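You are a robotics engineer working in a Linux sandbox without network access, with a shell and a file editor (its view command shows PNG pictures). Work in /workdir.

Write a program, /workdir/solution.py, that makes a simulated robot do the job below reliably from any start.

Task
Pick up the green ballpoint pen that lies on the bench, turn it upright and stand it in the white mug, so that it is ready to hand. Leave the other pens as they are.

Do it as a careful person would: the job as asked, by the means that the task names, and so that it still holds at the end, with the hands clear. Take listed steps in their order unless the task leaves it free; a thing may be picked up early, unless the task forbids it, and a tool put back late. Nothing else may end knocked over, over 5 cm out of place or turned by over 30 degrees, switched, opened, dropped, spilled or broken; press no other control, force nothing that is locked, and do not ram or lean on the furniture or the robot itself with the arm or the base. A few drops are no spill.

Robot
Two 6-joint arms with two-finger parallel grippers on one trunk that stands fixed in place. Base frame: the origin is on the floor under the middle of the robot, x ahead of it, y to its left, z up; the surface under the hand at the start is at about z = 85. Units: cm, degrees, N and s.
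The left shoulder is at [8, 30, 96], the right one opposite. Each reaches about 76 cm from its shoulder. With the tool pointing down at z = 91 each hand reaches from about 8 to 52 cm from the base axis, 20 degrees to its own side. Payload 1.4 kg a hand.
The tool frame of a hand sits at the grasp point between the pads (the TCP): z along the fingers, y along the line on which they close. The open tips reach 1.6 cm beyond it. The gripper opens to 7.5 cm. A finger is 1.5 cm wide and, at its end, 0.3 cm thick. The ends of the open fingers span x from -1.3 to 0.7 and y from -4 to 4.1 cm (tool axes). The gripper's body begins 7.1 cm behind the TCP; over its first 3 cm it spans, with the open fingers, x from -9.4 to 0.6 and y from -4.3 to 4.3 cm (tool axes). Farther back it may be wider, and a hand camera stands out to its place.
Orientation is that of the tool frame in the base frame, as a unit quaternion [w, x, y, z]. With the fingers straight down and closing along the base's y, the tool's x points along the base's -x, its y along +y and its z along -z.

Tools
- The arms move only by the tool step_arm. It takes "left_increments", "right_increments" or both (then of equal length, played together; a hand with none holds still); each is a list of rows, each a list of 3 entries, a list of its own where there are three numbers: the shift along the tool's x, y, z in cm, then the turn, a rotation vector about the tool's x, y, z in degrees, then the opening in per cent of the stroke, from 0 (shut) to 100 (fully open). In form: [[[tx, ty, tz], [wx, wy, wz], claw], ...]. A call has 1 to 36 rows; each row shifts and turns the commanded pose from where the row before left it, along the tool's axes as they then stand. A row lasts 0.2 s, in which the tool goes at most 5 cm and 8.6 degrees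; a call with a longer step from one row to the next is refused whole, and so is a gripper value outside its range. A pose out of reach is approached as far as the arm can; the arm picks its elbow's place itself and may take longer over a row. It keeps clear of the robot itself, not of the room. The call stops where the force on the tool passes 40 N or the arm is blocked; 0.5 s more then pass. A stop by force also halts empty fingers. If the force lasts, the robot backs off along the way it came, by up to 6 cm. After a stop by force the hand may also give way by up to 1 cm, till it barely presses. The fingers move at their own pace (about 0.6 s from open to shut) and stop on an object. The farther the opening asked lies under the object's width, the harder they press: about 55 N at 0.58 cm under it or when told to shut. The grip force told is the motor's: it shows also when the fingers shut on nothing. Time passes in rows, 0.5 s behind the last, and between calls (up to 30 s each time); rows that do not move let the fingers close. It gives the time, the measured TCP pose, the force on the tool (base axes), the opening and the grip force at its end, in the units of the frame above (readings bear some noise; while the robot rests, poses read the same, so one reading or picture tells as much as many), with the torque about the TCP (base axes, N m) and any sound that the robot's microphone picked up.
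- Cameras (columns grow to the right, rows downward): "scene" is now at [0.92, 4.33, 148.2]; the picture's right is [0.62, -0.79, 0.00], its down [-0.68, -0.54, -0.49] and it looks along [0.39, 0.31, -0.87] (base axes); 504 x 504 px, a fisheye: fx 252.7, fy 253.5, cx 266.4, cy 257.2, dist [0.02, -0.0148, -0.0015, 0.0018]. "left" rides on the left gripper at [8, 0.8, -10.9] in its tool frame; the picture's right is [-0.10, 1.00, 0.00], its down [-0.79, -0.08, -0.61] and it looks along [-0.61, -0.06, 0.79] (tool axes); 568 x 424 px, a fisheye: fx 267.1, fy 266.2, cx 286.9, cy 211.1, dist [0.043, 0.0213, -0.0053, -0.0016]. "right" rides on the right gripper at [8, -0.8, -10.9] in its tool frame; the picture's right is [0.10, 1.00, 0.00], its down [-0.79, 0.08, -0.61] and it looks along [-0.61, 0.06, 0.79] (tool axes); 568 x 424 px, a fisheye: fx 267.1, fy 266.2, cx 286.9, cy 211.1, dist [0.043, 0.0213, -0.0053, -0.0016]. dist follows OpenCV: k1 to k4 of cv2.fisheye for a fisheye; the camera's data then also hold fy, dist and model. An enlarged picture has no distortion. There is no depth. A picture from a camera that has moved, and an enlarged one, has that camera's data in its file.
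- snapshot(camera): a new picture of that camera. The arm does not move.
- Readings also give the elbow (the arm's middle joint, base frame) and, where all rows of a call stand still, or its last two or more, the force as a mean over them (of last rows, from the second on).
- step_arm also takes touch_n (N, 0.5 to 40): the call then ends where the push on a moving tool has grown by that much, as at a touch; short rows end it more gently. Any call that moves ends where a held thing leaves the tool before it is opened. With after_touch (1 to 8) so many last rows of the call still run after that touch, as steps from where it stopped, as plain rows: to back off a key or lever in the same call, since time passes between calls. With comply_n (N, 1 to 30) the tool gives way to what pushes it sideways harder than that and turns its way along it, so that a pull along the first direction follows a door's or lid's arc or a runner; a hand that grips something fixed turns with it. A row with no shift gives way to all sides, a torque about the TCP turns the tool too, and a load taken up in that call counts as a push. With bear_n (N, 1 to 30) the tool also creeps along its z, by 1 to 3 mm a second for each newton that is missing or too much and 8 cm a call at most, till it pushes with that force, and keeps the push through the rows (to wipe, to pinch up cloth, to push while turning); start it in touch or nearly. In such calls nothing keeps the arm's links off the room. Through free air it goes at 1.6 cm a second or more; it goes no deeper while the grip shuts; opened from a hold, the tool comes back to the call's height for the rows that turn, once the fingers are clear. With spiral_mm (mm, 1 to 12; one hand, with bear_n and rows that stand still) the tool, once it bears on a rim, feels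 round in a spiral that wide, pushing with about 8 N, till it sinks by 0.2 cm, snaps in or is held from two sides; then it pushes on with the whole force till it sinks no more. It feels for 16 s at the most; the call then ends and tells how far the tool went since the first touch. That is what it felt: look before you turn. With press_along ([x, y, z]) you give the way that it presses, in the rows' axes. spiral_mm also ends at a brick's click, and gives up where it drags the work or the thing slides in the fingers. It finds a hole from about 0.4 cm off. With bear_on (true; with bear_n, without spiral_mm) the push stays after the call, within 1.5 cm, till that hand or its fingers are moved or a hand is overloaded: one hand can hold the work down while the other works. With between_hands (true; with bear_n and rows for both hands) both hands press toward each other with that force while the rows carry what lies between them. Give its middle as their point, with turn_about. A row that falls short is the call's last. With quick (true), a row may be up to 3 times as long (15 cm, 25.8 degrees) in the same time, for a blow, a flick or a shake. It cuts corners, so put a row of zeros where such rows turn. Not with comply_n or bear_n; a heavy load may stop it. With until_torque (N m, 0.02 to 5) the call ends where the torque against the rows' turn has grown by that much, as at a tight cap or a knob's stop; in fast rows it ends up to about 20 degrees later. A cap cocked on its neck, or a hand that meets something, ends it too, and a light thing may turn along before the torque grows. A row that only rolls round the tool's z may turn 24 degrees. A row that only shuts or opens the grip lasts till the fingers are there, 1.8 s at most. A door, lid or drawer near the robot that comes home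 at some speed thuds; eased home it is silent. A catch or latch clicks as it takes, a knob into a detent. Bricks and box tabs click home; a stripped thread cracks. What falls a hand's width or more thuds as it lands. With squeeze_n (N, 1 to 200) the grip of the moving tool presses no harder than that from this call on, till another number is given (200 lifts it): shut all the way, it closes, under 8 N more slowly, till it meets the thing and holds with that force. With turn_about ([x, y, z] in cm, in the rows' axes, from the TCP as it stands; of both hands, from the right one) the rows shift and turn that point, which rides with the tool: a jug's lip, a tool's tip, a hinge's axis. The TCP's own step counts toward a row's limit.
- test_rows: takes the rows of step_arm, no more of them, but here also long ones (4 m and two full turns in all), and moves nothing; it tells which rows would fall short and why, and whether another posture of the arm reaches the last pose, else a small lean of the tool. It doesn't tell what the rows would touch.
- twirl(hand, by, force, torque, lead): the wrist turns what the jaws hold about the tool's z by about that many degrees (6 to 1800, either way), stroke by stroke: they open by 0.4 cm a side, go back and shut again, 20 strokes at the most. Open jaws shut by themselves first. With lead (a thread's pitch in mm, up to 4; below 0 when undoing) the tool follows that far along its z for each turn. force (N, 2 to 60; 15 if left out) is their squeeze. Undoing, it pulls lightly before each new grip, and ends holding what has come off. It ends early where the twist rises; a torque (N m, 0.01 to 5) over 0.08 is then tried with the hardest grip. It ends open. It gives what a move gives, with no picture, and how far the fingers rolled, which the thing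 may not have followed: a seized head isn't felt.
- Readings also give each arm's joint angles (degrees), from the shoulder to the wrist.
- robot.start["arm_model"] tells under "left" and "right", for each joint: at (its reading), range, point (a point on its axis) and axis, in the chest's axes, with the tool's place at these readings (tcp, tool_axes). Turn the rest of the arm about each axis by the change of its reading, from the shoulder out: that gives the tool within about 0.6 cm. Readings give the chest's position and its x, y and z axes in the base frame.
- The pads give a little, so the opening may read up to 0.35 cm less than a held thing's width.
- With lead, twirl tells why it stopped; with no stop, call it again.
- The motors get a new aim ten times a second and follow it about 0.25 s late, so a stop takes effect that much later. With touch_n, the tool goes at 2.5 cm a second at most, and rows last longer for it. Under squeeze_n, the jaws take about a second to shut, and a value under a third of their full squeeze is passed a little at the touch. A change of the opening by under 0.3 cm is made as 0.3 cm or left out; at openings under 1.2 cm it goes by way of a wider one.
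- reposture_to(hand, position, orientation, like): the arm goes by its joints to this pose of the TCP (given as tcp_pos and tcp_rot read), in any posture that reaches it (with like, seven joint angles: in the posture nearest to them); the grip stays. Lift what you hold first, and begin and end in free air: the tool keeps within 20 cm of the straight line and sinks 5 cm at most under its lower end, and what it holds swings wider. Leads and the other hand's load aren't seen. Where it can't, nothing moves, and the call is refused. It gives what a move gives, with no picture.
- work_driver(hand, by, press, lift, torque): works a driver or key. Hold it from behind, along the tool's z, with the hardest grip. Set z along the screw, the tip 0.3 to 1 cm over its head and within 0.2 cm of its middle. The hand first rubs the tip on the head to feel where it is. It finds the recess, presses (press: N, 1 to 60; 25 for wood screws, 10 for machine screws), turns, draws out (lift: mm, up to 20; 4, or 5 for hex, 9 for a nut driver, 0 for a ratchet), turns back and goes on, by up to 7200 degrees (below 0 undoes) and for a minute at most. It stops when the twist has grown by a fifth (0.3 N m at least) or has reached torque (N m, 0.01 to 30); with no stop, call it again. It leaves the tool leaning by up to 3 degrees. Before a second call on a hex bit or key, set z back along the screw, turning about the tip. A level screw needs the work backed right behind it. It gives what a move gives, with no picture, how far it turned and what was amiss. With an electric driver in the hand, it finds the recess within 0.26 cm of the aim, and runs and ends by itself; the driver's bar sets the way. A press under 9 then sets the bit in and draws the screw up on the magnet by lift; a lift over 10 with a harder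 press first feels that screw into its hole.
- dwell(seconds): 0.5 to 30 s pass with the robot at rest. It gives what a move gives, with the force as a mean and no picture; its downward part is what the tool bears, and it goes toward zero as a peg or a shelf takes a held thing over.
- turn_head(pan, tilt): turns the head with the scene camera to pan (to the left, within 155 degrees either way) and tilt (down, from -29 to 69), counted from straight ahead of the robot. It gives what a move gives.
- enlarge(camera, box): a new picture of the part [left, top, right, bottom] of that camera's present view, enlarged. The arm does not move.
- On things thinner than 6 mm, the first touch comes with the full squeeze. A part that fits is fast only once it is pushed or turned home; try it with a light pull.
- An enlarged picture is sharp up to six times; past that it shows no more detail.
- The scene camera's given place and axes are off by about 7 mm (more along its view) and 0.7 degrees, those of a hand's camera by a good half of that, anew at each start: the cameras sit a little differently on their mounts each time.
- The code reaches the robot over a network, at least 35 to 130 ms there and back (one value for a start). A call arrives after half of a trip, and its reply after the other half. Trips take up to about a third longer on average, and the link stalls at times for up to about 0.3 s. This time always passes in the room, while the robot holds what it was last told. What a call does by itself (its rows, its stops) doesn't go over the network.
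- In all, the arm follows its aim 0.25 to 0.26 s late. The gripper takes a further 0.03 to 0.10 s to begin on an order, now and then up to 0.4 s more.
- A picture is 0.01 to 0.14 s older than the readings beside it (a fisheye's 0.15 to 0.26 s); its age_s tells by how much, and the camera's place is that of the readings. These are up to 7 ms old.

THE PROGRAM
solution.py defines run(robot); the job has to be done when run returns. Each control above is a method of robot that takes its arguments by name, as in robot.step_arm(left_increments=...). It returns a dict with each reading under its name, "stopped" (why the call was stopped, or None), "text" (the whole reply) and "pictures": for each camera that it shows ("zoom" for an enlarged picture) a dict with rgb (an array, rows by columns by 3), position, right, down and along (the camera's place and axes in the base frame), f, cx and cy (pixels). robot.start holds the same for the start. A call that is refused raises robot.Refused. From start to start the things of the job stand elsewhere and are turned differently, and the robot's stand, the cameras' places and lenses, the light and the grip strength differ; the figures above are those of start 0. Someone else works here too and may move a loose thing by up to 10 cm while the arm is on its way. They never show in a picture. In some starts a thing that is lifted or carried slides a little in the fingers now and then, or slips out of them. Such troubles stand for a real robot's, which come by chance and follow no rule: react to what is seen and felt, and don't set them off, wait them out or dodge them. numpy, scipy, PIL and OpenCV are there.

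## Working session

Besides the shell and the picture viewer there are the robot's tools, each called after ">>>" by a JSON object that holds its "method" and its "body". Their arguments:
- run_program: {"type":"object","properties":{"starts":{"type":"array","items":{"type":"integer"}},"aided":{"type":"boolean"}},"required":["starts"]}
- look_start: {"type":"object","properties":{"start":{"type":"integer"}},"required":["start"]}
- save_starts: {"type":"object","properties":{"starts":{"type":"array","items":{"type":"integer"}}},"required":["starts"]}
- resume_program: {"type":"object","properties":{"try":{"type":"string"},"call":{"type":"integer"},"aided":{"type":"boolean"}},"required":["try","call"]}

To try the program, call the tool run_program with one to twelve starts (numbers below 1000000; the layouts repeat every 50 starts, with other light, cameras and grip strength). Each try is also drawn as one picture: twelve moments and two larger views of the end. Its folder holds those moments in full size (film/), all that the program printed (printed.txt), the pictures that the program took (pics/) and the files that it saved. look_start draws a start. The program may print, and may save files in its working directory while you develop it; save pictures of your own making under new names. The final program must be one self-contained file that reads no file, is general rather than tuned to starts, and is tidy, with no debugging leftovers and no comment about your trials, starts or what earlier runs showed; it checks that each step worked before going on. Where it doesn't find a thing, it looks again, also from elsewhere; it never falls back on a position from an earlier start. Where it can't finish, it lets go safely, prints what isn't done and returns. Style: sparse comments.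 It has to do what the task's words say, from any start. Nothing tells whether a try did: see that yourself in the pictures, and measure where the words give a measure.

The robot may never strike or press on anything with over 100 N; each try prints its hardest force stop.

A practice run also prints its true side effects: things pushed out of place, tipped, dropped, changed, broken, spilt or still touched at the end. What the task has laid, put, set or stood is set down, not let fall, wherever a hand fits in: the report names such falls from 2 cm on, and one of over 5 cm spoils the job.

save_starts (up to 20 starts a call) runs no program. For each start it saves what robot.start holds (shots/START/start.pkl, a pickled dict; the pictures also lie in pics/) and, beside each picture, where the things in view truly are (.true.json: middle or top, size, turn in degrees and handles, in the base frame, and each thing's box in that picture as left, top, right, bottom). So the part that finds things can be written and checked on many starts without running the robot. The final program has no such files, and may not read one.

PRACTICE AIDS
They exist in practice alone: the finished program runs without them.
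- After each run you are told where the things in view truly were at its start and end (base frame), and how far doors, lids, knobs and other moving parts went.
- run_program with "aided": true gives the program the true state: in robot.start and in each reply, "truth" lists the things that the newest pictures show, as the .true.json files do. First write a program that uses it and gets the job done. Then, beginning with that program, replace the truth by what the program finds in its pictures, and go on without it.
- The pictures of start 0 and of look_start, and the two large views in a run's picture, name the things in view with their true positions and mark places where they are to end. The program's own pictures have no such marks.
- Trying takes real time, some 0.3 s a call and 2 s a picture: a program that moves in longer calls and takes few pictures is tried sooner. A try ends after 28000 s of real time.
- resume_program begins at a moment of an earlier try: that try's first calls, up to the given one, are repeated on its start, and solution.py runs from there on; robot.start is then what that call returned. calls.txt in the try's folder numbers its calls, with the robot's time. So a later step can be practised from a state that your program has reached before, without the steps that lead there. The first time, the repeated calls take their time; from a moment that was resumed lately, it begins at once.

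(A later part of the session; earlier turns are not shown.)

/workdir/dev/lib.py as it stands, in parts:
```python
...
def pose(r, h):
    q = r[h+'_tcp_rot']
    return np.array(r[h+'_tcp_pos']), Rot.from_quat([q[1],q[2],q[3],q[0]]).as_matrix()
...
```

```bash
cd /workdir/dev; cat > p1_geom.py <<'EOF'
"""Stand the green pen, tip down, in the white mug.

One hand picks the pen up near its tip and passes it to the other hand, which takes it
near the button, turns it upright and lowers it onto the bottom of the mug.
Units are cm and degrees; a pose is a position and a rotation matrix in the base frame.
"""
from collections import namedtuple

import cv2
import numpy as np
from scipy import ndimage, optimize
from scipy.spatial.transform import Rotation

UP = np.array([0.0, 0.0, 1.0])
SIDE = {"left": 1.0, "right": -1.0}
OTHER = {"left": "right", "right": "left"}

BENCH = 85.0
PEN_LENGTH, PEN_RADIUS = 13.8, 0.5
MUG_RADIUS, MUG_HEIGHT, MUG_FLOOR = 3.9, 9.5, 0.8

UPPER_ARM, FOREARM, WRIST_LINK, ELBOW_STRAIGHT = 26.4, 25.23, 7.38, 13.75
WRIST_IN_TOOL = np.array([-4.33, 0.0, -16.67])
JOINT_LOW = np.array([-140.0, -88.0, 20.0, -88.0, -88.0, -118.0])
JOINT_HIGH = np.array([140.0, 118.0, 175.0, 88.0, 88.0, 118.0])
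STROKE = 7.5
FINGERTIP_PAD = np.array([0.15, 0.0, 1.25])
FINGER_PAD = np.array([-0.3, 0.0, 0.1])

# The axis of a pen points from its tip to its button.
Pen = namedtuple("Pen", "tip axis")
Mug = namedtuple("Mug", "centre handle")


class GiveUp(Exception):
    pass


# ---------------------------------------------------------------- geometry

def dot(a, b):
    return np.sum(a * b, axis=-1)


def col(a):
    return np.asarray(a)[..., None]


def norm(a):
    return np.linalg.norm(a, axis=-1)


def unit(a):
    return a / col(norm(a) + 1e-12)


def angle_between(a, b):
    return np.degrees(np.arccos(np.clip(dot(unit(a), unit(b)), -1, 1)))


def heading(v):
    return np.degrees(np.arctan2(v[..., 1], v[..., 0]))


def level(azimuth):
    a = np.radians(azimuth)
    return np.stack([np.cos(a), np.sin(a), 0 * a], -1)


def turn(axis, degrees):
    vectors = unit(np.asarray(axis, float)) * col(np.radians(degrees))
    return Rotation.from_rotvec(vectors.reshape(-1, 3)).as_matrix().reshape(vectors.shape + (3,))


def turn_size(A, B):
    return np.degrees(np.arccos(np.clip((np.sum(A * B, axis=(-1, -2)) - 1) / 2, -1, 1)))


def align(a, b):
    return turn(np.cross(a, b) + 1e-9, angle_between(a, b))


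def aim(azimuth, tilt, roll=0.0):
    """Fingers tilted out from straight down towards an azimuth, hand camera underneath."""
    return turn(UP, azimuth) @ turn([0, 1, 0], 180.0 - np.asarray(tilt)) @ turn(UP, roll)


def combinations(*values):
    return [g.ravel().astype(float) for g in np.meshgrid(*values, indexing="ij")]


def pen_point(pen, from_tip):
    return pen.tip + col(from_tip) * pen.axis


def pen_to_base(pen, p, R):
    return Pen(p + R @ pen.tip, R @ pen.axis)


def pen_to_tool(pen, p, R):
    return Pen(R.T @ (pen.tip - p), R.T @ pen.axis)


# ---------------------------------------------------------------- arm model

def arm_root(hand):
    return np.array([6.0, 30.0 * SIDE[hand], 96.0])


def joints_for(hand, p, R):
    wrist = p + R @ WRIST_IN_TOOL - arm_root(hand)
    yaw = heading(wrist)
    out, side = level(yaw), level(yaw + 90)
    x, z = R[..., 0], R[..., 2]
    pitch = np.arctan2(dot(z, out), z[..., 2]) % (2 * np.pi)
    link = col(np.sin(pitch)) * out + col(np.cos(pitch)) * UP
    joint = wrist - WRIST_LINK * link
    r, h = dot(joint, out) - 2.0, joint[..., 2]
    cosine = (r * r + h * h - UPPER_ARM ** 2 - FOREARM ** 2) / (2 * UPPER_ARM * FOREARM)
    bend = np.arccos(np.clip(cosine, -1, 1))
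    lift = np.arctan2(r, h) - np.arctan2(FOREARM * np.sin(bend), UPPER_ARM + FOREARM * np.cos(bend))
    elbow = bend + np.radians(ELBOW_STRAIGHT)
    hinge = np.cross(side, link)
    swing = np.arcsin(np.clip(dot(z, side), -1, 1))
    roll = np.arctan2(dot(x, np.cross(z, hinge)), dot(x, hinge))
    return np.degrees(np.stack([np.radians(yaw), lift, elbow, pitch - lift - elbow, swing, roll], -1))


def arm_links(hand, q):
    """Shoulder, elbow, pitch joint, wrist, the wrist's hinge axis and the tool's pose."""
    out, side = level(q[..., 0]), level(q[..., 0] + 90)
    a = np.radians(q)

    def sloped(angle):
        return col(np.sin(angle)) * out + col(np.cos(angle)) * UP

    shoulder = arm_root(hand) + 2.0 * out
    elbow = shoulder + UPPER_ARM * sloped(a[..., 1])
    joint = elbow + FOREARM * sloped(a[..., 1] + a[..., 2] - np.radians(ELBOW_STRAIGHT))
    link = sloped(a[..., 1] + a[..., 2] + a[..., 3])
    wrist = joint + WRIST_LINK * link
    hinge = np.cross(side, link)
    z = col(np.cos(a[..., 4])) * link + col(np.sin(a[..., 4])) * side
    x = col(np.cos(a[..., 5])) * hinge + col(np.sin(a[..., 5])) * np.cross(z, hinge)
    R = np.stack([x, np.cross(z, x), z], -1)
    return shoulder, elbow, joint, wrist, hinge, wrist - R @ WRIST_IN_TOOL, R


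def pose_for(hand, q):
    return arm_links(hand, q)[-2:]


def joint_margin(q):
    return np.minimum(q - JOINT_LOW, JOINT_HIGH - q).min(-1)


def camera_in_tool(hand):
    return np.array([8.0, 0.8 * SIDE[hand], -10.9])


FINGERTIP_BALLS = 4


def arm_balls(hand, q, opening, held=None):
    """Centres and radii of balls that cover the fingers, the hand, the arm and a held pen."""
    finger = [(0.2, 0.15, 1.1, 0.5), (-0.4, 0.3, -0.3, 1.0), (-0.6, 0.7, -2.2, 1.3), (-2.8, 0.6, -2.4, 1.2)]
    finger += [(x, 1.4, -4.9, 1.6) for x in (-0.8, -3.2, -5.6, -8.0)]
    balls = [(x, s * (opening / 2 + y), z, r) for x, y, z, r in finger for s in (1, -1)]
    balls += [(x, y, -7.0, 1.7) for x in (-0.8, -4.3, -7.9) for y in (-2.8, 0.0, 2.8)]
    balls += [(-4.3, 0, z, 3.2) for z in (-10.5, -13.5)] + [(-8.3, 0, -9.0, 2.0)]
    balls += [(x, 0.1 * x * SIDE[hand], -11.7, r) for x, r in ((0, 0.9), (2.5, 0.9), (5, 0.9), (8.7, 1.8))]
    if held is not None:
        balls += [(*pen_point(held, s), 0.7) for s in np.linspace(0.3, PEN_LENGTH - 0.3, 8)]
    balls = np.array(balls)
    shoulder, elbow, joint, wrist, hinge, p, R = arm_links(hand, q)
    arm = [wrist, wrist - 5.5 * hinge] + [joint + t * (elbow - joint) for t in np.linspace(0, 1, 6)]
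    arm += [(shoulder + 2 * elbow) / 3]
    centres = p[..., None, :] + balls[:, :3] @ np.swapaxes(R, -1, -2)
    radii = np.r_[balls[:, 3], 3.6, np.full(len(arm) - 1, 4.4)]
    return np.concatenate([centres, np.stack(arm, -2)], -2), radii


def ball_gaps(centres, radii, others, other_radii):
    squares = (dot(centres, centres)[..., :, None] + dot(others, others)[..., None, :]
               - 2 * centres @ np.swapaxes(others, -1, -2))
    return (np.sqrt(np.maximum(squares, 0)) - other_radii).min(-1) - radii


def mug_gaps(centres, radii, mug):
    d = centres - mug.centre
    over = np.maximum(d[..., 2] - MUG_HEIGHT, 0)
    body = np.hypot(np.maximum(norm(d[..., :2]) - MUG_RADIUS, 0), over)
    if mug.handle is None:
        beside = norm(d[..., :2]) - 7.8
    else:
        along = np.clip(dot(d, mug.handle), MUG_RADIUS, 7.2)
        beside = norm((d - col(along) * mug.handle)[..., :2]) - 0.7
    handle = np.hypot(np.maximum(beside, 0), np.maximum(d[..., 2] - MUG_HEIGHT + 0.7, 0))
    return np.minimum(body, handle) - radii


def sight_gap(eye, targets, centres, radii):
    """How far the balls stay from the lines of sight from an eye to the targets."""
    lines = (targets - eye[..., None, :])[..., :, None, :]
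    offsets = (centres - eye[..., None, :])[..., None, :, :]
    t = np.clip(dot(offsets, lines) / dot(lines, lines), 0, 1)
    return (norm(offsets - col(t) * lines) - radii).min((-1, -2))
EOF
cat > p3_plan.py <<'EOF'


# ---------------------------------------------------------------- planning

class Room:
    """What the arms have to keep away from."""

    def __init__(self, mug, pen):
        self.mug = mug
        self.clutter = np.zeros((0, 3))
        ends = pen_point(pen, np.array([0.0, PEN_LENGTH]))[:, 0]
        self.work_x = ends.min()
        self.far_x = ends.max()

    def gaps(self, centres, radii):
        """Room around each ball; whatever stands behind the pen's place counts as a wall."""
        wall = self.far_x - centres[..., 0] - radii
        wall = np.maximum(wall, 9.0 - norm((centres - self.mug.centre)[..., :2]))
        gaps = np.minimum(mug_gaps(centres, radii, self.mug), wall)
        return np.minimum(gaps, centres[..., 2] - radii - BENCH)


def best_of(score):
    i = int(np.argmax(score))
    return i if np.isfinite(score[i]) else None


PICK_OPENING = 3.4
PICK_LOOK = np.array([-2.5, 6.0])


def plan_pick(room, pen, hand):
    """A fingertip grasp on the tip half of the lying pen: score, place on the pen, orientation."""
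    s, tilt, skew, lean, flip = combinations(
        np.arange(2.8, 6.3, 0.7), np.arange(-10, 47, 4), (-16, -8, 0, 8, 16), (-12, -6, 0, 6, 12), (0, 180))
    azimuth = heading(pen.axis) + flip + skew
    R = turn(level(azimuth), lean) @ aim(azimuth, tilt)
    p = pen_point(pen, s) - R @ FINGERTIP_PAD
    q = joints_for(hand, p, R)
    above = joints_for(hand, p + PICK_LOOK[0] * level(azimuth) + PICK_LOOK[1] * UP, R)
    margin = np.minimum(joint_margin(q), joint_margin(above))
    gap = np.full(len(s), np.inf)
    for joints in (q, above):
        centres, radii = arm_balls(hand, joints, PICK_OPENING)
        gap = np.minimum(gap, room.gaps(centres, radii)[:, FINGERTIP_BALLS:].min(-1))
        gap = np.minimum(gap, mug_gaps(centres, radii, room.mug).min(-1))
        if len(room.clutter):
            gap = np.minimum(gap, 0.8 + ball_gaps(centres[:, :8], radii[:8], room.clutter, 0.3).min(-1))
    score = (np.minimum(margin, 25) / 5 + 3 * np.minimum(gap, 2.5) - np.abs(s - 4.2) / 1.5 - np.abs(tilt - 32) / 12
             - np.abs(skew) / 6 - np.abs(lean) / 4 - flip / 90)
    i = best_of(np.where((margin > 4) & (gap > 0.2), score, -np.inf))
    return None if i is None else (score[i], s[i], R[i])


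TAKE_OPENING = 4.5
TAKE_BACK = 5.5
UPRIGHT_GRASP = (11.3, (60, 66, 72))
PASSING_GRASP = (3.5, (90, 110, 130))


def plan_handover(room, giver, held, present, grasp):
    """The giver's pose, and the taker's orientation for a grasp (place on the pen, finger angles)."""
    taker, (place, angles) = OTHER[giver], grasp
    inward = -SIDE[giver]
    azimuth, tilt, roll, y, z = combinations(
        inward * np.arange(-30, 121, 15), np.arange(20, 111, 15), np.arange(-90, 91, 30),
        (-12, -4, 4, 12), BENCH + np.array([13, 16, 20, 24, 29]))
    Rg = aim(azimuth, tilt, roll)
    pg = np.stack([np.full(len(y), room.work_x), y, z], -1) - Rg @ pen_point(held, PEN_LENGTH / 2)
    qg = joints_for(giver, pg, Rg)
    away = joints_for(giver, pg - 4.0 * Rg[..., 2], Rg)
    margin = np.minimum(joint_margin(qg), joint_margin(away))
    gap = room.gaps(*arm_balls(giver, qg, 3.0, held)).min(-1)
    keep = (margin > 10) & (gap > 2.0)
    pg, Rg, qg, z = pg[keep], Rg[keep], qg[keep], z[keep]
    base = -turn_size(Rg, present) / 60 - (z - BENCH) / 5
    margin, gap = margin[keep], gap[keep]

    g, spin, angle = combinations(np.arange(len(pg)), np.arange(0, 360, 15), angles)
    g = g.astype(int)
    pen = pen_to_base(held, pg[g], Rg[g])
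    closing = (turn(pen.axis, spin) @ col(unit(np.cross(pen.axis, UP + 1e-3))))[..., 0]
    across = np.cross(closing, pen.axis)
    fingers = col(np.sin(np.radians(angle))) * across - col(np.cos(np.radians(angle))) * pen.axis
    Rt = np.stack([np.cross(closing, fingers), closing, fingers], -1)
    pt = pen_point(pen, place) - Rt @ FINGER_PAD
    qt, back = joints_for(taker, pt, Rt), joints_for(taker, pt - TAKE_BACK * fingers, Rt)
    margin = np.minimum(margin[g], np.minimum(joint_margin(qt), joint_margin(back)))
    score = base[g] + np.minimum(margin, 30) / 5 - np.abs(angle - np.median(angles)) / 8 - np.abs(qt[:, 5]) / 60
    top = np.argsort(-np.where(margin > 10, score, -np.inf))[:min(2500, int(np.sum(margin > 10)))]
    if not len(top):
        return None

    giver_balls = arm_balls(giver, qg[g[top]], 3.0)
    taker_balls = arm_balls(taker, qt[top], TAKE_OPENING)
    apart = ball_gaps(*taker_balls, *giver_balls).min(-1)
    gap = np.minimum(gap[g[top]], room.gaps(*taker_balls).min(-1))
    gap = np.minimum(gap, room.gaps(*arm_balls(taker, back[top], TAKE_OPENING)).min(-1))
    eye = pt[top] - 0.5 * TAKE_BACK * fingers[top] + Rt[top] @ camera_in_tool(taker)
    targets = pen.tip[top, None] + col(np.linspace(1.5, 12.5, 6)) * pen.axis[top, None]
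    sight = sight_gap(eye, targets, giver_balls[0][:, FINGERTIP_BALLS:], giver_balls[1][FINGERTIP_BALLS:])
    score = score[top] + 2 * np.minimum(apart, 3.5) + np.minimum(gap, 4) + 2 * np.minimum(sight, 1.0)
    i = best_of(np.where((apart > 1.2) & (gap > 2.0), score, -np.inf))
    return None if i is None else (pg[g[top[i]]], Rg[g[top[i]]], Rt[top[i]])


HOVER = 2.5


def plan_upright(room, hand, held, eye):
    """The hand's orientation that holds the pen upright over the mug and in it."""
    azimuth, lean = combinations(np.arange(-180, 180, 6), (0, 5, 10, 15))
    slope = angle_between(held.axis, -UP)
    R = aim(azimuth, slope + lean) @ align(held.axis, aim(0.0, slope).T @ UP)
    floor = room.mug.centre + MUG_FLOOR * UP
    p = floor - R @ held.tip
    inside = joints_for(hand, p, R)
    over = joints_for(hand, p + (MUG_HEIGHT - MUG_FLOOR + HOVER) * UP, R)
    margin = np.minimum(joint_margin(inside), joint_margin(over))
    centres, radii = arm_balls(hand, inside, 2.0)
    gap = room.gaps(centres, radii)[:, FINGERTIP_BALLS:].min(-1)
    rim = room.mug.centre + MUG_HEIGHT * UP + MUG_RADIUS * level(np.arange(0, 360, 45))
    sight = sight_gap(eye, rim, *arm_balls(hand, over, 1.0))
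    score = np.minimum(margin, 30) / 5 + np.minimum(gap, 1.0) + np.minimum(sight, 3.0) - lean / 5 - np.abs(over[:, 4]) / 30
    i = best_of(np.where((margin > 5) & (gap > -0.5), score, -np.inf))
    return None if i is None else R[i]


def joint_line(a, b):
    return a + np.linspace(0, 1, 2 + int(np.abs(b - a).max() / 3))[:, None] * (b - a)


def plan_route(room, hand, start, goal, opening, held, other_balls):
    """Joint angles along the shortest of several ways round the mug and the other arm."""
    def variants(p, R):
        shifted = [p + up * UP - back * R[:, 2] for up in (0, 4, 8, 14) for back in (0, 6)]
        q = joints_for(hand, np.array(shifted), np.array([R] * len(shifted)))
        return [q[0]] + [v for v in q[1:] if joint_margin(v) > 2]

    def room_left(q):
        centres, radii = arm_balls(hand, q, opening, held)
        return np.minimum(room.gaps(centres, radii), ball_gaps(centres, radii, *other_balls)), centres

    starts, goals = variants(*start), variants(*goal)
    wanted = np.minimum(3.0, np.minimum(room_left(starts[0])[0], room_left(goals[0])[0]))
    routes = []
    for a in starts:
        for b in goals:
            q = np.vstack([joint_line(starts[0], a), joint_line(a, b), joint_line(b, goals[0])])
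            gaps, centres = room_left(q)
            cost = norm(np.diff(centres, axis=0)).mean(-1).sum() + 40 * max(0.0, (wanted - gaps).max())
            if held is not None:
                middle = pen_to_base(held, *pose_for(hand, q))
                x = pen_point(middle, PEN_LENGTH / 2)[:, 0]
                cost += 5 * max(0.0, min(x[0], x[-1], room.work_x - 4) - x.min())
            routes.append((cost, (np.minimum(wanted, 0.7) - gaps).max(), q))
    passable = [r for r in routes if r[1] < 0.3]
    return min(passable, key=lambda r: r[0])[2] if passable else None
EOF
cat > truth.py <<'EOF'
import json, numpy as np
def layout(s):
    things={}
    for c in ['scene','left','right']:
        for t in json.load(open(f'/workdir/shots/{s}/pics/000_{c}.true.json'))['things']:
            things[(t['name'],tuple(t['centre']))]=t
    pen=[t for t in things.values() if 'ballp' in t['name'] and t['yaw']==85][0]
    mug=[t for t in things.values() if t['name']=='mug'][0]
    a=np.radians(mug['yaw']); h=np.array([np.cos(a),np.sin(a),0])
    mc=np.array(mug['centre'])-1.9*h; mc[2]=85
    ax=np.array([1,0.01,0.03]); ax/=np.linalg.norm(ax)
    tip=np.array(pen['centre'])-6.35*ax+[0,0,-.2]
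    return tip,ax,mc,h
EOF
cat > t2.py <<'EOF'
import time
exec(open('p1_geom.py').read()+open('p3_plan.py').read())
from truth import layout
np.set_printoptions(precision=1,suppress=True,linewidth=200)
q=np.array([20,30,70,10,25,40.]); print(joints_for('left',*pose_for('left',q)))
for s in range(50):
    tip,ax,mc,h=layout(s)
    pen=Pen(tip,ax); room=Room(Mug(mc,h),pen)
    t=time.time()
    pk=plan_pick(room,pen,'right')
    if pk is None: print(s,'no pick'); continue
    sc,ss,R=pk; p=pen_point(pen,ss)-R@FINGERTIP_PAD
    q=joints_for('right',p,R); c,r=arm_balls('right',q,PICK_OPENING)
    held=pen_to_tool(pen,p,R)
    ho=plan_handover(room,'right',held,R,UPRIGHT_GRASP)
    pg,Rg,Rt=ho; pw=pen_to_base(held,pg,Rg); pt=pen_point(pw,11.3)-Rt@FINGER_PAD
    held2=pen_to_tool(pw,pt,Rt)
    Ru=plan_upright(room,'left',held2,np.array([3.8,0,150]))
    pu=mc+12*UP-Ru@held2.tip
    print(s,'pick %.1f s %.1f tilt %.0f az %.0f gap %.1f'%(sc,ss,angle_between(R[:,2],-UP),heading(R[:,2]),mug_gaps(c,r,room.mug).min()),'| ho',pen_point(pw,6.9),pw.axis,joints_for('right',pg,Rg).astype(int),joints_for('left',pt,Rt).astype(int),held2.axis,'| up',joints_for('left',pu,Ru).astype(int),'%.0f'%angle_between(Ru@held2.axis,UP),'%.1fs'%(time.time()-t))
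EOF
python3 t2.py
```

```text
[20. 30. 70. 10. 25. 40.]
0 pick 12.3 s 4.2 tilt 34 az 1 gap 20.1 | ho [54.3 12.  98. ] [0.6 0.6 0.5] [39 33 86 -4  4 -2] [ -1  32  82  16 -49 -30] [-0.9 -0.  -0.4] | up [ -6 -11 115  10 -10   4] 0 1.2s
1 pick 12.3 s 4.2 tilt 34 az 1 gap 7.0 | ho [54.3 -4.  98. ] [0.6 0.6 0.5] [ 21  16 110  -9  21 -10] [-20  37  75   7 -34 -45] [-0.9 -0.  -0.4] | up [-20  12  90  10  -3   1] 0 0.8s
2 pick 12.3 s 4.2 tilt 34 az 1 gap 12.2 | ho [54.3  4.  98. ] [0.6 0.6 0.5] [ 31  23 100  -8  12  -5] [-11  33  81   9 -42 -38] [-0.9 -0.  -0.4] | up [-15  -7 111  12 -24  11] 0 0.7s
3 pick 12.3 s 4.2 tilt 34 az 1 gap 4.9 | ho [ 59.3   4.  101. ] [0.7 0.7 0.3] [ 29  42  51  37  12 -10] [ -7  50  52  21 -51 -51] [-0.9 -0.  -0.4] | up [-34  24  74  14  -1   0] 0 0.6s
4 pick 8.9 s 5.6 tilt 30 az 1 gap 1.7 | ho [54.3 12.  98. ] [0.5 0.3 0.8] [ 45  35  96 -31 -14   2] [ -4  34  69  32 -50  -3] [-0.9  0.  -0.4] | up [-31  21  79  13   1   0] 0 0.7s
5 pick 12.3 s 4.2 tilt 30 az 1 gap 15.8 | ho [54.3  4.  98. ] [0.6 0.6 0.6] [ 31  23 100  -8  12  -5] [-11  31  82  10 -39 -35] [-0.9 -0.  -0.4] | up [-14   3 100   9   2  -1] 0 0.7s
6 pick 11.7 s 4.2 tilt 38 az 1 gap 17.5 | ho [59.3 -4.  98. ] [0.6 0.6 0.5] [ 18  25  97  -5  23 -11] [-17  52  51  17 -38 -47] [-0.9 -0.  -0.4] | up [-15   8  96   9  -1   0] 0 0.8s
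7 pick 11.7 s 4.2 tilt 38 az 1 gap 10.6 | ho [59.3 -4.  98. ] [0.6 0.6 0.5] [ 18  25  97  -5  23 -11] [-17  52  51  17 -38 -47] [-0.9 -0.  -0.4] | up [-25   8  96   9  -4   1] 0 0.7s
8 pick 12.3 s 4.2 tilt 34 az 1 gap 11.8 | ho [54.3  4.  98. ] [0.6 0.6 0.5] [ 31  23 100  -8  12  -5] [-11  33  81   9 -42 -38] [-0.9 -0.  -0.4] | up [-11  13  90  10   0   0] 0 0.8s
9 pick 12.3 s 4.2 tilt 34 az 1 gap 24.5 | ho [59.3  4.  98. ] [0.6 0.6 0.5] [28 32 87 -3 15 -7] [-10  45  60  18 -42 -38] [-0.9 -0.  -0.4] | up [-14   7  96   9   2  -1] 0 0.7s
10 pick 12.3 s 4.2 tilt 34 az 1 gap 23.0 | ho [59.3  4.  98. ] [0.6 0.6 0.5] [28 32 87 -3 15 -7] [-10  45  60  18 -42 -38] [-0.9 -0.  -0.4] | up [-15   6  97   9  -2   0] 0 0.7s
11 pick 12.3 s 4.2 tilt 30 az 1 gap 6.9 | ho [54.3 -4.  98. ] [0.6 0.6 0.6] [ 21  16 110  -9  21 -10] [-21  36  75   8 -31 -41] [-0.9 -0.  -0.4] | up [-27   3 100  13 -28  14] 0 0.8s
12 pick 12.3 s 4.2 tilt 30 az 1 gap 22.6 | ho [54.3 12.  98. ] [0.6 0.6 0.6] [39 33 86 -4  4 -2] [ -2  30  83  16 -47 -27] [-0.9 -0.  -0.4] | up [-6  6 98  9  0  0] 0 0.7s
13 pick 12.3 s 4.2 tilt 34 az 1 gap 3.5 | ho [54.3 -4.  98. ] [0.6 0.6 0.5] [ 21  16 110  -9  21 -10] [-20  37  75   7 -34 -45] [-0.9 -0.  -0.4] | up [-24   6  96  13 -26  12] 0 0.7s
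14 pick 12.3 s 4.2 tilt 34 az 1 gap 7.6 | ho [54.3 -4.  98. ] [0.6 0.6 0.5] [ 21  16 110  -9  21 -10] [-20  37  75   7 -34 -45] [-0.9 -0.  -0.4] | up [-19  -1 105  11 -20   9] 0 0.7s
15 pick 12.3 s 4.2 tilt 30 az 1 gap 19.2 | ho [54.3  4.  98. ] [0.6 0.6 0.6] [ 31  23 100  -8  12  -5] [-11  31  82  10 -39 -35] [-0.9 -0.  -0.4] | up [-15  14  88  10   3  -1] 0 0.7s
16 pick 12.3 s 4.2 tilt 30 az 1 gap 9.4 | ho [ 54.3 -12.   98. ] [0.6 0.6 0.6] [  9  12 115  -7  31 -16] [-26  46  69  -8 -36 -45] [-0.9 -0.  -0.4] | up [-24  20  81  12   0   0] 0 0.7s
17 pick 12.3 s 4.2 tilt 34 az 1 gap 3.8 | ho [ 54.3 -12.   98. ] [0.6 0.6 0.5] [  9  11 115  -7  31 -16] [-28  46  61  10 -27 -49] [-0.9 -0.  -0.4] | up [-27   6  97   9  -2   1] 0 0.6s
18 pick 11.0 s 5.6 tilt 30 az 1 gap 2.4 | ho [ 54.3 -12.   98. ] [0.4 0.4 0.8] [  8  15 126 -38  35  -7] [-32  43  60  15 -14 -34] [-0.9  0.  -0.4] | up [-29  11  91  14 -27  13] 0 0.6s
19 pick 12.3 s 4.2 tilt 34 az 1 gap 20.9 | ho [59.3 -4.  98. ] [0.6 0.6 0.5] [ 18  25  96  -5  23 -11] [-18  51  51  18 -35 -43] [-0.9 -0.  -0.4] | up [-14  24  74  14  -3   1] 0 0.6s
20 pick 12.3 s 4.2 tilt 30 az 1 gap 17.2 | ho [54.3  4.  98. ] [0.6 0.6 0.6] [ 31  23 100  -8  12  -5] [-11  31  82  10 -39 -35] [-0.9 -0.  -0.4] | up [-15  -4 109   9 -12   5] 0 0.6s
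21 pick 12.3 s 4.2 tilt 30 az 1 gap 5.3 | ho [ 54.3 -12.   98. ] [0.6 0.6 0.6] [  9  12 115  -7  31 -16] [-29  45  60  11 -24 -46] [-0.9 -0.  -0.4] | up [-29   9  94   9  -6   2] 0 0.7s
22 pick 11.7 s 4.2 tilt 38 az 1 gap 15.4 | ho [59.3 -4.  98. ] [0.6 0.6 0.5] [ 18  25  97  -5  23 -11] [-17  52  51  17 -38 -47] [-0.9 -0.  -0.4] | up [-12  18  83  11   0   0] 0 0.7s
23 pick 11.7 s 4.2 tilt 38 az 1 gap 8.5 | ho [ 59.3 -12.   98. ] [0.4 0.8 0.5] [  4  29  88  11  48 -31] [-28  49  58   6 -15 -60] [-0.9  0.  -0.4] | up [-24  19  82  12   0   0] 0 0.8s
24 pick 12.3 s 4.2 tilt 30 az 1 gap 22.8 | ho [49.3  4.  98. ] [0.6 0.6 0.6] [ 35  15 112 -12   8  -4] [-13  21  98   4 -38 -36] [-0.9 -0.  -0.4] | up [-15   4 100   9  -2   1] 0 0.9s
25 pick 12.3 s 4.2 tilt 30 az 1 gap 11.5 | ho [54.3 -4.  98. ] [0.7 0.4 0.6] [ 27  14 113 -13   2  -1] [-19  49  51  27 -45 -29] [-0.9 -0.  -0.4] | up [-25  24  74  14   1   0] 0 0.9s
26 pick 12.3 s 4.2 tilt 34 az 1 gap 13.0 | ho [59.3 -4.  98. ] [0.6 0.6 0.5] [ 18  25  96  -5  23 -11] [-18  51  51  18 -35 -43] [-0.9 -0.  -0.4] | up [-23  11  92  10   0   0] 0 0.7s
27 pick 11.1 s 4.2 tilt 42 az 1 gap 9.0 | ho [59.3  4.  98. ] [0.6 0.6 0.4] [28 31 87 -3 15 -7] [ -8  48  59  17 -47 -44] [-0.9  0.  -0.4] | up [-20   7  97   9  -3   1] 0 0.9s
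28 pick 12.3 s 4.2 tilt 30 az 1 gap 3.0 | ho [54.3 12.  98. ] [0.6 0.6 0.6] [39 33 86 -4  4 -2] [ -2  30  83  16 -47 -27] [-0.9 -0.  -0.4] | up [-27  29  67  16  -2   0] 0 0.9s
29 pick 11.1 s 4.2 tilt 42 az 1 gap 20.1 | ho [59.3 12.  98. ] [0.6 0.6 0.4] [36 41 71  2  8 -3] [  0  48  58  24 -54 -36] [-0.9  0.  -0.4] | up [ -5   0 105   8   0   0] 0 0.8s
30 pick 12.3 s 4.2 tilt 30 az 1 gap 10.2 | ho [54.3 -4.  98. ] [0.6 0.6 0.6] [ 21  16 110  -9  21 -10] [-21  36  75   8 -31 -41] [-0.9 -0.  -0.4] | up [-21   5  99  10 -18   8] 0 0.9s
31 pick 11.7 s 4.2 tilt 38 az 1 gap 10.9 | ho [59.3 -4.  98. ] [0.6 0.6 0.5] [ 18  25  97  -5  23 -11] [-17  52  51  17 -38 -47] [-0.9 -0.  -0.4] | up [-17  32  62  18   0   0] 0 0.9s
32 pick 12.3 s 4.2 tilt 30 az 1 gap 20.3 | ho [54.3  4.  98. ] [0.6 0.6 0.6] [ 31  23 100  -8  12  -5] [-11  31  82  10 -39 -35] [-0.9 -0.  -0.4] | up [-13  -8 112   9  -9   4] 0 1.1s
33 pick 12.3 s 4.2 tilt 30 az 1 gap 4.1 | ho [49.3 -4.  98. ] [0.6 0.6 0.6] [ 24   7 122 -12  18  -9] [-23  26  91   1 -29 -43] [-0.9 -0.  -0.4] | up [-24   4 100   9   0   0] 0 1.0s
34 pick 12.3 s 4.2 tilt 34 az 1 gap 23.1 | ho [54.3 12.  98. ] [0.6 0.6 0.5] [39 33 86 -4  4 -2] [ -1  32  82  16 -49 -30] [-0.9 -0.  -0.4] | up [ -4  -5 110   9  -1   0] 0 1.0s
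35 pick 11.7 s 4.2 tilt 38 az 1 gap 5.1 | ho [ 59.3  12.  101. ] [0.6 0.6 0.5] [36 41 65  8  8 -3] [  0  46  52  32 -52 -33] [-0.9 -0.  -0.4] | up [-24  32  63  18  -5   2] 0 0.9s
36 pick 12.3 s 4.2 tilt 30 az 1 gap 16.4 | ho [49.3  4.  98. ] [0.6 0.6 0.6] [ 35  15 112 -12   8  -4] [-13  21  98   4 -38 -36] [-0.9 -0.  -0.4] | up [-15 -14 117  15 -29  14] 0 1.1s
37 pick 11.1 s 4.2 tilt 42 az 1 gap 9.5 | ho [59.3 -4.  98. ] [0.6 0.6 0.4] [ 18  25  97  -4  23 -11] [-17  53  51  15 -40 -50] [-0.9  0.  -0.4] | up [-17  19  82  12   0   0] 0 0.9s
38 pick 12.3 s 4.2 tilt 30 az 1 gap 7.5 | ho [49.3 -4.  98. ] [0.6 0.6 0.6] [ 24   7 122 -12  18  -9] [-23  26  91   1 -29 -43] [-0.9 -0.  -0.4] | up [-26  -1 105  13 -29  14] 0 1.1s
39 pick 11.7 s 4.2 tilt 38 az 1 gap 11.1 | ho [ 59.3 -12.   98. ] [0.4 0.8 0.5] [  4  29  88  11  48 -31] [-26  49  69 -16 -24 -58] [-0.9  0.  -0.4] | up [-21  16  85  11  -2   1] 0 1.0s
40 pick 12.3 s 4.2 tilt 30 az 1 gap 14.7 | ho [54.3  4.  98. ] [0.7 0.4 0.6] [ 37  23 101  -9  -6   3] [-10  44  58  31 -52 -21] [-0.9 -0.  -0.4] | up [-16  22  77  13  -1   0] 0 1.0s
41 pick 12.3 s 4.2 tilt 34 az 1 gap 20.7 | ho [54.3  4.  98. ] [0.6 0.6 0.5] [ 31  23 100  -8  12  -5] [-11  33  81   9 -42 -38] [-0.9 -0.  -0.4] | up [ -7   3 101   9   1   0] 0 1.1s
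42 pick 12.3 s 4.2 tilt 30 az 1 gap 12.2 | ho [54.3  4.  98. ] [0.7 0.7 0.4] [32 29 78 22  9 -8] [ -9  36  81   6 -48 -48] [-0.9 -0.  -0.4] | up [-16  -3 108  11 -23  11] 0 0.8s
43 pick 12.3 s 4.2 tilt 30 az 1 gap 11.8 | ho [ 54.3 -12.   98. ] [0.6 0.6 0.6] [  9  12 115  -7  31 -16] [-26  46  69  -8 -36 -45] [-0.9 -0.  -0.4] | up [-27  12  91  10  -2   1] 0 0.8s
44 pick 11.7 s 4.2 tilt 38 az 1 gap 8.1 | ho [ 59.3 -12.   98. ] [0.4 0.8 0.5] [  4  29  88  11  48 -31] [-28  49  58   6 -15 -60] [-0.9  0.  -0.4] | up [-23  25  74  14   0   0] 0 0.8s
45 pick 12.3 s 4.2 tilt 30 az 1 gap 10.1 | ho [54.3 -4.  98. ] [0.6 0.6 0.6] [ 21  16 110  -9  21 -10] [-21  36  75   8 -31 -41] [-0.9 -0.  -0.4] | up [-20  -6 110  12 -24  11] 0 0.6s
46 pick 12.3 s 4.2 tilt 30 az 1 gap 3.4 | ho [ 54.3  12.  101. ] [0.5 0.3 0.8] [ 45  31  97 -28 -15   2] [ -4  35  62  39 -50  -3] [-0.9  0.  -0.4] | up [-29  16  85  11  -5   2] 0 0.6s
47 pick 12.3 s 4.2 tilt 34 az 1 gap 14.3 | ho [ 59.3 -12.   98. ] [0.4 0.7 0.6] [ 14  20 123 -43  15 -32] [-26  49  72 -27 -28 -46] [-0.9  0.  -0.4] | up [-20  31  65  17  -3   1] 0 0.6s
48 pick 12.3 s 4.2 tilt 30 az 1 gap 6.8 | ho [54.3 -4.  98. ] [0.6 0.6 0.6] [ 21  16 110  -9  21 -10] [-21  36  75   8 -31 -41] [-0.9 -0.  -0.4] | up [-26   7  95  12 -25  12] 0 0.8s
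49 pick 12.3 s 4.2 tilt 34 az 1 gap 12.9 | ho [54.3  4.  98. ] [0.6 0.6 0.5] [ 31  23 100  -8  12  -5] [-11  33  81   9 -42 -38] [-0.9 -0.  -0.4] | up [-12  -2 107   9  -4   2] 0 0.6s
```

```bash
cd /workdir/dev; cat > p4_motion.py <<'EOF'


# ---------------------------------------------------------------- motion

class Arms:
    """Moves that always start from the measured pose, so that errors don't add up."""

    def __init__(self, robot):
        self.robot = robot
        self.state = dict(robot.start)
        self.opening = {hand: STROKE for hand in SIDE}

    def note(self, reply):
        self.state.update(reply)
        return reply["stopped"]

    def pose(self, hand):
        w, x, y, z = self.state[hand + "_tcp_rot"]
        return np.array(self.state[hand + "_tcp_pos"], float), Rotation.from_quat([x, y, z, w]).as_matrix()

    def width(self, hand):
        return self.state[hand + "_gripper_width"]

    def balls(self, hand):
        return arm_balls(hand, joints_for(hand, *self.pose(hand)), self.width(hand))

    def play(self, hand, rows, **options):
        claw = float(np.clip(100 * self.opening[hand] / STROKE, 0, 100))
        rows = [[[float(v) for v in shift], [float(v) for v in spin], claw] for shift, spin in rows]
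        for i in range(0, len(rows), 36):
            stopped = self.note(self.robot.step_arm(**{hand + "_increments": rows[i:i + 36]}, **options))
            if stopped:
                return stopped
        return None

    def follow(self, hand, positions, rotations, pace=2.5, **options):
        """Go through the poses, at most pace cm a row, with a soft start and end."""
        p, R = self.pose(hand)
        positions, rotations = np.vstack([p, positions]), np.concatenate([R[None], rotations])
        effort = np.maximum(norm(np.diff(positions, axis=0)) / pace, turn_size(rotations[1:], rotations[:-1]) / 6.0)
        marks = np.r_[0, np.cumsum(effort + 1e-6)]
        count = int(np.ceil(marks[-1])) + (2 if marks[-1] > 1 else 0)
        steps = np.ones(count)
        steps[[0, -1]] = 0.4
        poses = [(p, R)]
        for t in np.cumsum(steps) / steps.sum() * marks[-1]:
            i = min(int(np.searchsorted(marks, t)), len(marks) - 1)
            share = (t - marks[i - 1]) / (marks[i] - marks[i - 1])
            spin = Rotation.from_matrix(rotations[i - 1].T @ rotations[i]).as_rotvec()
            poses.append((positions[i - 1] + share * (positions[i] - positions[i - 1]),
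                          rotations[i - 1] @ Rotation.from_rotvec(share * spin).as_matrix()))
        rows = [(A.T @ (b - a), Rotation.from_matrix(A.T @ B).as_rotvec(degrees=True))
                for (a, A), (b, B) in zip(poses, poses[1:])]
        return self.play(hand, rows, **options)

    def glide(self, hand, p, R=None, **options):
        R = self.pose(hand)[1] if R is None else R
        return self.follow(hand, np.array([p]), np.array([R]), **options)

    def shift(self, hand, by, **options):
        return self.glide(hand, self.pose(hand)[0] + by, **options)

    def settle(self, hand, p, R, within=0.25):
        for _ in range(3):
            now, facing = self.pose(hand)
            if norm(p - now) < within and turn_size(R, facing) < 1.5:
                break
            stopped = self.glide(hand, p, R, pace=1.2)
            if stopped:
                return stopped
        return None

    def set_opening(self, hand, opening, **options):
        self.opening[hand] = opening
        return self.play(hand, [(np.zeros(3), np.zeros(3))] * 2, **options)
EOF
cat > exp1.py <<'EOF'

import pickle
def proj(p, P):
    d = np.asarray(P, float) - np.array(p['position'])
    x,y,z = d @ np.array(p['right']), d @ np.array(p['down']), d @ np.array(p['along'])
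    r = np.hypot(x,y)+1e-12; th = np.arctan2(r, z); k = p['dist']
    td = th*(1+k[0]*th**2+k[1]*th**4+k[2]*th**6+k[3]*th**8)
    return np.stack([p['cx']+p['f']*td*x/r, p['cy']+p['fy']*td*y/r],-1)
def run(robot):
    np.set_printoptions(precision=2,suppress=True,linewidth=200)
    A=Arms(robot); log=[]
    def say(tag,hand,st=None):
        s=A.state; print(tag,s['clock'],A.pose(hand)[0],s[hand+'_ft_force'],s[hand+'_gripper_width'],s[hand+'_gripper_force'],st)
    def truth(r):
        pens=[t for t in r['truth'] if 'ballp' in t['name']]
        return pens,[t for t in r['truth'] if t['name']=='mug'],[t for t in r['truth'] if t['name']=='pen button']
    def shot(tag,cam,pts,pad=25):
        s=robot.snapshot(camera=cam); pic=s['pictures'][cam]
        uv=proj(pic,pts); c=(uv.min(0)+uv.max(0))/2; h=(uv.max(0)-uv.min(0)).max()/2+pad
        H,W=pic['rgb'].shape[:2]
        box=[max(0,int(c[0]-h)),max(0,int(c[1]-h)),min(W,int(c[0]+h)),min(H,int(c[1]+h))]
        z=robot.enlarge(camera=cam,box=box)
        log.append(dict(tag=tag,cam=cam,pic=pic,zoom=z['pictures']['zoom'],box=box,truth=s['truth'],state={k:v for k,v in A.state.items() if k not in('pictures','truth')}))
        pickle.dump(log,open('log.pkl','wb'))
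        pens,mug,but=truth(s)
        print('  shot',tag,[(t['centre'],t['yaw'],t['tilt']) for t in pens if abs(t['tilt']-90)>0.5 or t['yaw'] not in (90,-90)],[(t['centre'],t['axis']) for t in but if abs(t['axis'][0])<1 or abs(t['axis'][2])>0],[(t['centre'],t['yaw']) for t in mug])
        return s
    A.note(robot.turn_head(pan=0,tilt=48))
    for hand in SIDE:
        p,R=A.pose(hand)
        A.follow(hand,np.array([p+8*UP,[36,36*SIDE[hand],103]]),np.array([R,aim(0,30)]))
    s=robot.snapshot(camera='scene'); eye=s['pictures']['scene']['position']
    pens,mug,but=truth(s)
    pen=[t for t in pens if t['yaw']==85][0]; mug=mug[0]
    h=level(mug['yaw']); mc=np.array(mug['centre'])-1.9*h; mc[2]=85
    ax=unit(np.array([1,0.01,0.03])); pen=Pen(np.array(pen['centre'])-6.35*ax+[0,0,-.2],ax)
    room=Room(Mug(mc,h),pen)
    ends=np.array([0,13.8])
    shot('pen','scene',pen_point(pen,ends)); shot('mug','scene',np.array([mc,mc+9.5*UP]),30)
    def travel(hand,p,R,held=None):
        q=plan_route(room,hand,A.pose(hand),(p,R),A.opening[hand],held,A.balls(OTHER[hand]))
        st=A.follow(hand,*pose_for(hand,q[1:]),pace=3.0); say('travel',hand,st); print('   err',A.pose(hand)[0]-p)
        st=A.settle(hand,p,R); print('   err',A.pose(hand)[0]-p,st)
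    sc,ss,R=plan_pick(room,pen,'right'); p=pen_point(pen,ss)-R@FINGERTIP_PAD
    A.opening['right']=PICK_OPENING
    travel('right',p+[PICK_LOOK[0],0,PICK_LOOK[1]],R)
    shot('hover','right',pen_point(pen,ends))
    A.settle('right',p+2.2*UP,R); say('low','right')
    shot('low','right',pen_point(pen,ends))
    st=A.glide('right',p-1.0*UP,R,pace=0.25,touch_n=6); say('touch','right',st); print(A.state['text']); print('want',p)
    shot('down','right',pen_point(pen,ends))
    shot('down','scene',pen_point(pen,ends))
    st=A.set_opening('right',0); say('shut','right',st)
    held=pen_to_tool(pen,p,R)
    shot('shut','right',pen_point(pen,ends))
    st=A.shift('right',[-2,0,4],pace=1.2); say('lift','right',st)
    shot('lift','right',pen_point(pen_to_base(held,*A.pose('right')),ends))
    pg,Rg,Rt=plan_handover(room,'right',held,R,UPRIGHT_GRASP)
    travel('right',pg,Rg,held)
    pw=pen_to_base(held,*A.pose('right')); pt=pen_point(pw,11.3)-Rt@FINGER_PAD; print('pen',pen_point(pw,6.35),pw.axis)
    shot('offer','scene',pen_point(pw,ends))
    A.opening['left']=TAKE_OPENING
    travel('left',pt-TAKE_BACK*Rt[:,2],Rt)
    shot('pretake','left',pen_point(pw,ends))
    st=A.settle('left',pt,Rt); say('take','left',st)
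    shot('take','left',pen_point(pw,ends))
    shot('take','scene',pen_point(pw,ends),50)
    st=A.set_opening('left',0); say('shut','left',st); say('','right')
    st=A.set_opening('right',3.0); say('open','right',st)
    st=A.shift('right',-4*Rg[:,2],pace=1.2); say('away','right',st)
    held=pen_to_tool(pw,pt,Rt)
    shot('taken','left',pen_point(pw,ends))
    travel('right',np.array([36,-36,103.]),aim(0,30))
    Ru=plan_upright(room,'left',held,eye); pu=mc+12*UP-Ru@held.tip
    travel('left',pu,Ru,held)
    pw=pen_to_base(held,*A.pose('left')); print('pen',pen_point(pw,6.35),pw.axis)
    shot('over','left',pen_point(pw,ends)); shot('over','scene',np.array([mc,mc+26*UP]))
    st=A.glide('left',pu-9*UP,Ru,pace=1.0); say('in','left',st)
    pw=pen_to_base(held,*A.pose('left')); print('pen',pen_point(pw,6.35),pw.axis)
    shot('in','left',pen_point(pw,ends)); shot('in','scene',np.array([mc,mc+17*UP]))
    st=A.glide('left',pu-12.2*UP,Ru,pace=0.25,touch_n=5); say('floor','left',st)
    pw=pen_to_base(held,*A.pose('left')); print('pen',pen_point(pw,6.35),pw.axis)
    shot('floor','left',pen_point(pw,ends))
    st=A.set_opening('left',3.0); say('open','left',st)
    shot('open','left',pen_point(pw,ends))
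    st=A.shift('left',-7*Ru[:,2]+2*UP,pace=1.2); say('away','left',st)
    shot('away','left',pen_point(pw,ends))
    travel('left',np.array([36,36,103.]),aim(0,30))
    shot('end','scene',np.array([mc,mc+15*UP]))
EOF
cat p1_geom.py p3_plan.py p4_motion.py exp1.py > ../solution.py
```

```text
(no output)
```

>>> {"method": "run_program", "body": {"starts": [1], "aided": true}}

```text
start 1: the program ran to its end; ended at 64 s after 74 calls; force stops 0; side effects: none; picture: runs/007_start1/film.png
truly, at the start (base frame, cm): blank ballpoint pen middle [60.6, -5.1, 85.8], turned 85.0 degrees; mug middle [54.0, 10.8, 89.7], turned 169.0 degrees; blank ballpoint pen middle [61.3, -19.9, 85.7], turned -90.0 degrees; pen button middle [68.2, -19.9, 85.5], slid to -0.0 (shut 0.0, open 0.5); pen case lid middle [71.8, 26.0, 86.9], turned to -0.0 degrees (shut 0.0, open 100.0); pen case middle [72.0, 26.0, 85.8], turned -90.0 degrees; index card middle [73.0, 45.0, 85.1], turned -86.0 degrees; blank ballpoint pen middle [74.9, 12.6, 86.2], turned -90.0 degrees; top drawer unit drawer middle [67.0, 37.0, 58.8], slid to 0.0 (shut 0.0, open 45.5); blank ballpoint pen middle [74.9, 9.6, 86.2], turned -90.0 degrees; blank ballpoint pen middle [74.9, 6.4, 86.2], turned 90.0 degrees; pen tray middle [75.5, 5.0, 85.5], turned -90.0 degrees; pen case lid middle [83.8, 26.5, 86.9], turned to -0.0 degrees (shut 0.0, open 100.0); pen case middle [84.0, 26.5, 85.8], turned -90.0 degrees
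truly, at the end (base frame, cm): blank ballpoint pen middle [60.6, -5.1, 85.8], turned 85.0 degrees; mug middle [54.0, 10.8, 89.7], turned 169.0 degrees; blank ballpoint pen middle [61.3, -19.9, 85.7], turned -90.0 degrees; pen case lid middle [71.8, 26.0, 86.9], turned to -0.0 degrees (shut 0.0, open 100.0); pen case middle [72.0, 26.0, 85.8], turned -90.0 degrees; index card middle [73.0, 45.0, 85.1], turned -86.0 degrees
truly, parts that move: pen button slides from 0 (shut) to 5 (open) mm: -0 at the start, -0 to -0 on the way, -0 at the end; pen case lid turns from 0 (shut) to 100 (open) degrees: -0 at the start, -0 to -0 on the way, -0 at the end; top drawer unit drawer slides from 0 (shut) to 455 (open) mm: 0 at the start, 0 to 0 on the way, 0 at the end; pen case lid turns from 0 (shut) to 100 (open) degrees: -0 at the start, -0 to -0 on the way, -0 at the end; pen case lid turns from 0 (shut) to 100 (open) degrees: -0 at the start, -0 to -0 on the way, -0 at the end; emergency stop slides from 0 (shut) to 8 (open) mm: 0 at the start, 0 to 0 on the way, 0 at the end; start button slides from 0 (shut) to 5 (open) mm: -0 at the start, -0 to -0 on the way, -0 at the end; program dial turns from -50 (shut) to 50 (open) degrees: 0 at the start, 0 to 0 on the way, 0 at the end
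r [-0.38  0.23  0.24]
   err [ 0.06  0.02 -0.03] None
  shot pretake [([60.6, -5.1, 85.8], 85.0, 89)] [([67.5, -5.0, 85.8], [-1.0, -0.01, -0.03])] [([54.0, 10.8, 89.7], 169.0)]
take 34.9 [ 56.51  -1.41 100.7 ] [-5.1, 2.3, -0.4] 4.5 0.1 None
  shot take [([60.6, -5.1, 85.8], 85.0, 89)] [([67.5, -5.0, 85.8], [-1.0, -0.01, -0.03])] [([54.0, 10.8, 89.7], 169.0)]
  shot take [([60.6, -5.1, 85.8], 85.0, 89)] [([67.5, -5.0, 85.8], [-1.0, -0.01, -0.03])] [([54.0, 10.8, 89.7], 169.0)]
shut 36.6 [ 56.7   -1.45 100.65] [-4.4, 1.3, -0.9] 0.0 33.4 None
 36.6 [51.8  -6.4  97.38] [-2.1, 0.1, -0.2] 0.0 39.1 None
open 37.8 [51.79 -6.37 97.37] [-2.8, -0.7, 0.8] 3.0 0.0 None
away 39.6 [49.69 -8.72 98.72] [3.0, 2.2, 0.6] 3.0 0.1 None
  shot taken [([60.6, -5.1, 85.8], 85.0, 89)] [([67.5, -5.0, 85.8], [-1.0, -0.01, -0.03])] [([54.0, 10.8, 89.7], 169.0)]
travel 43.1 [ 35.78 -36.   102.71] [1.5, 0.7, -1.4] 3.0 0.1 None
   err [-0.22  0.   -0.29]
   err [-0.04 -0.08  0.2 ] None
travel 48.8 [ 55.88  10.31 107.37] [7.7, -3.0, 1.9] 0.0 33.9 None
   err [ 0.21 -0.21 -0.7 ]
   err [-0.05 -0.1  -0.05] None
pen [ 55.83  10.33 103.3 ] [-0.  0.  1.]
  shot over [([60.6, -5.1, 85.8], 85.0, 89)] [([67.5, -5.0, 85.8], [-1.0, -0.01, -0.03])] [([54.0, 10.8, 89.7], 169.0)]
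  shot over [([60.6, -5.1, 85.8], 85.0, 89)] [([67.5, -5.0, 85.8], [-1.0, -0.01, -0.03])] [([54.0, 10.8, 89.7], 169.0)]
in 52.9 [ 55.74  10.58 100.36] [2.5, -2.0, 2.6] 0.0 33.5 None
pen [56.04 10.47 95.65] [-0.02  0.    1.  ]
  shot in [([60.6, -5.1, 85.8], 85.0, 89)] [([67.5, -5.0, 85.8], [-1.0, -0.01, -0.03])] [([54.0, 10.8, 89.7], 169.0)]
  shot in [([60.6, -5.1, 85.8], 85.0, 89)] [] [([54.0, 10.8, 89.7], 169.0)]
floor 55.3 [55.58 10.53 99.05] [-1.0, 1.2, -2.2] 0.0 34.1 stopped in row 7 (left hand): the force on the tool changed by as much as was asked; the commanded pose now lies on the row's line, as far along as the tool got
pen [55.83 10.44 94.34] [-0.01  0.    1.  ]
  shot floor [([60.6, -5.1, 85.8], 85.0, 89)] [] [([54.0, 10.8, 89.7], 169.0)]
open 56.8 [55.61 10.66 98.99] [-1.5, -0.4, -0.8] 3.0 0.1 None
  shot open [([60.6, -5.1, 85.8], 85.0, 89)] [] [([54.0, 10.8, 89.7], 169.0)]
away 59.6 [ 50.32  13.08 104.1 ] [3.6, -1.7, 0.3] 3.0 0.0 None
  shot away [([60.6, -5.1, 85.8], 85.0, 89)] [] [([54.0, 10.8, 89.7], 169.0)]
travel 62.9 [ 35.84  36.24 102.71] [2.0, -0.7, -1.4] 3.0 0.0 None
   err [-0.16  0.24 -0.29]
   err [-0.02  0.09 -0.02] None
  shot end [([60.6, -5.1, 85.8], 85.0, 89)] [] [([54.0, 10.8, 89.7], 169.0)]
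```

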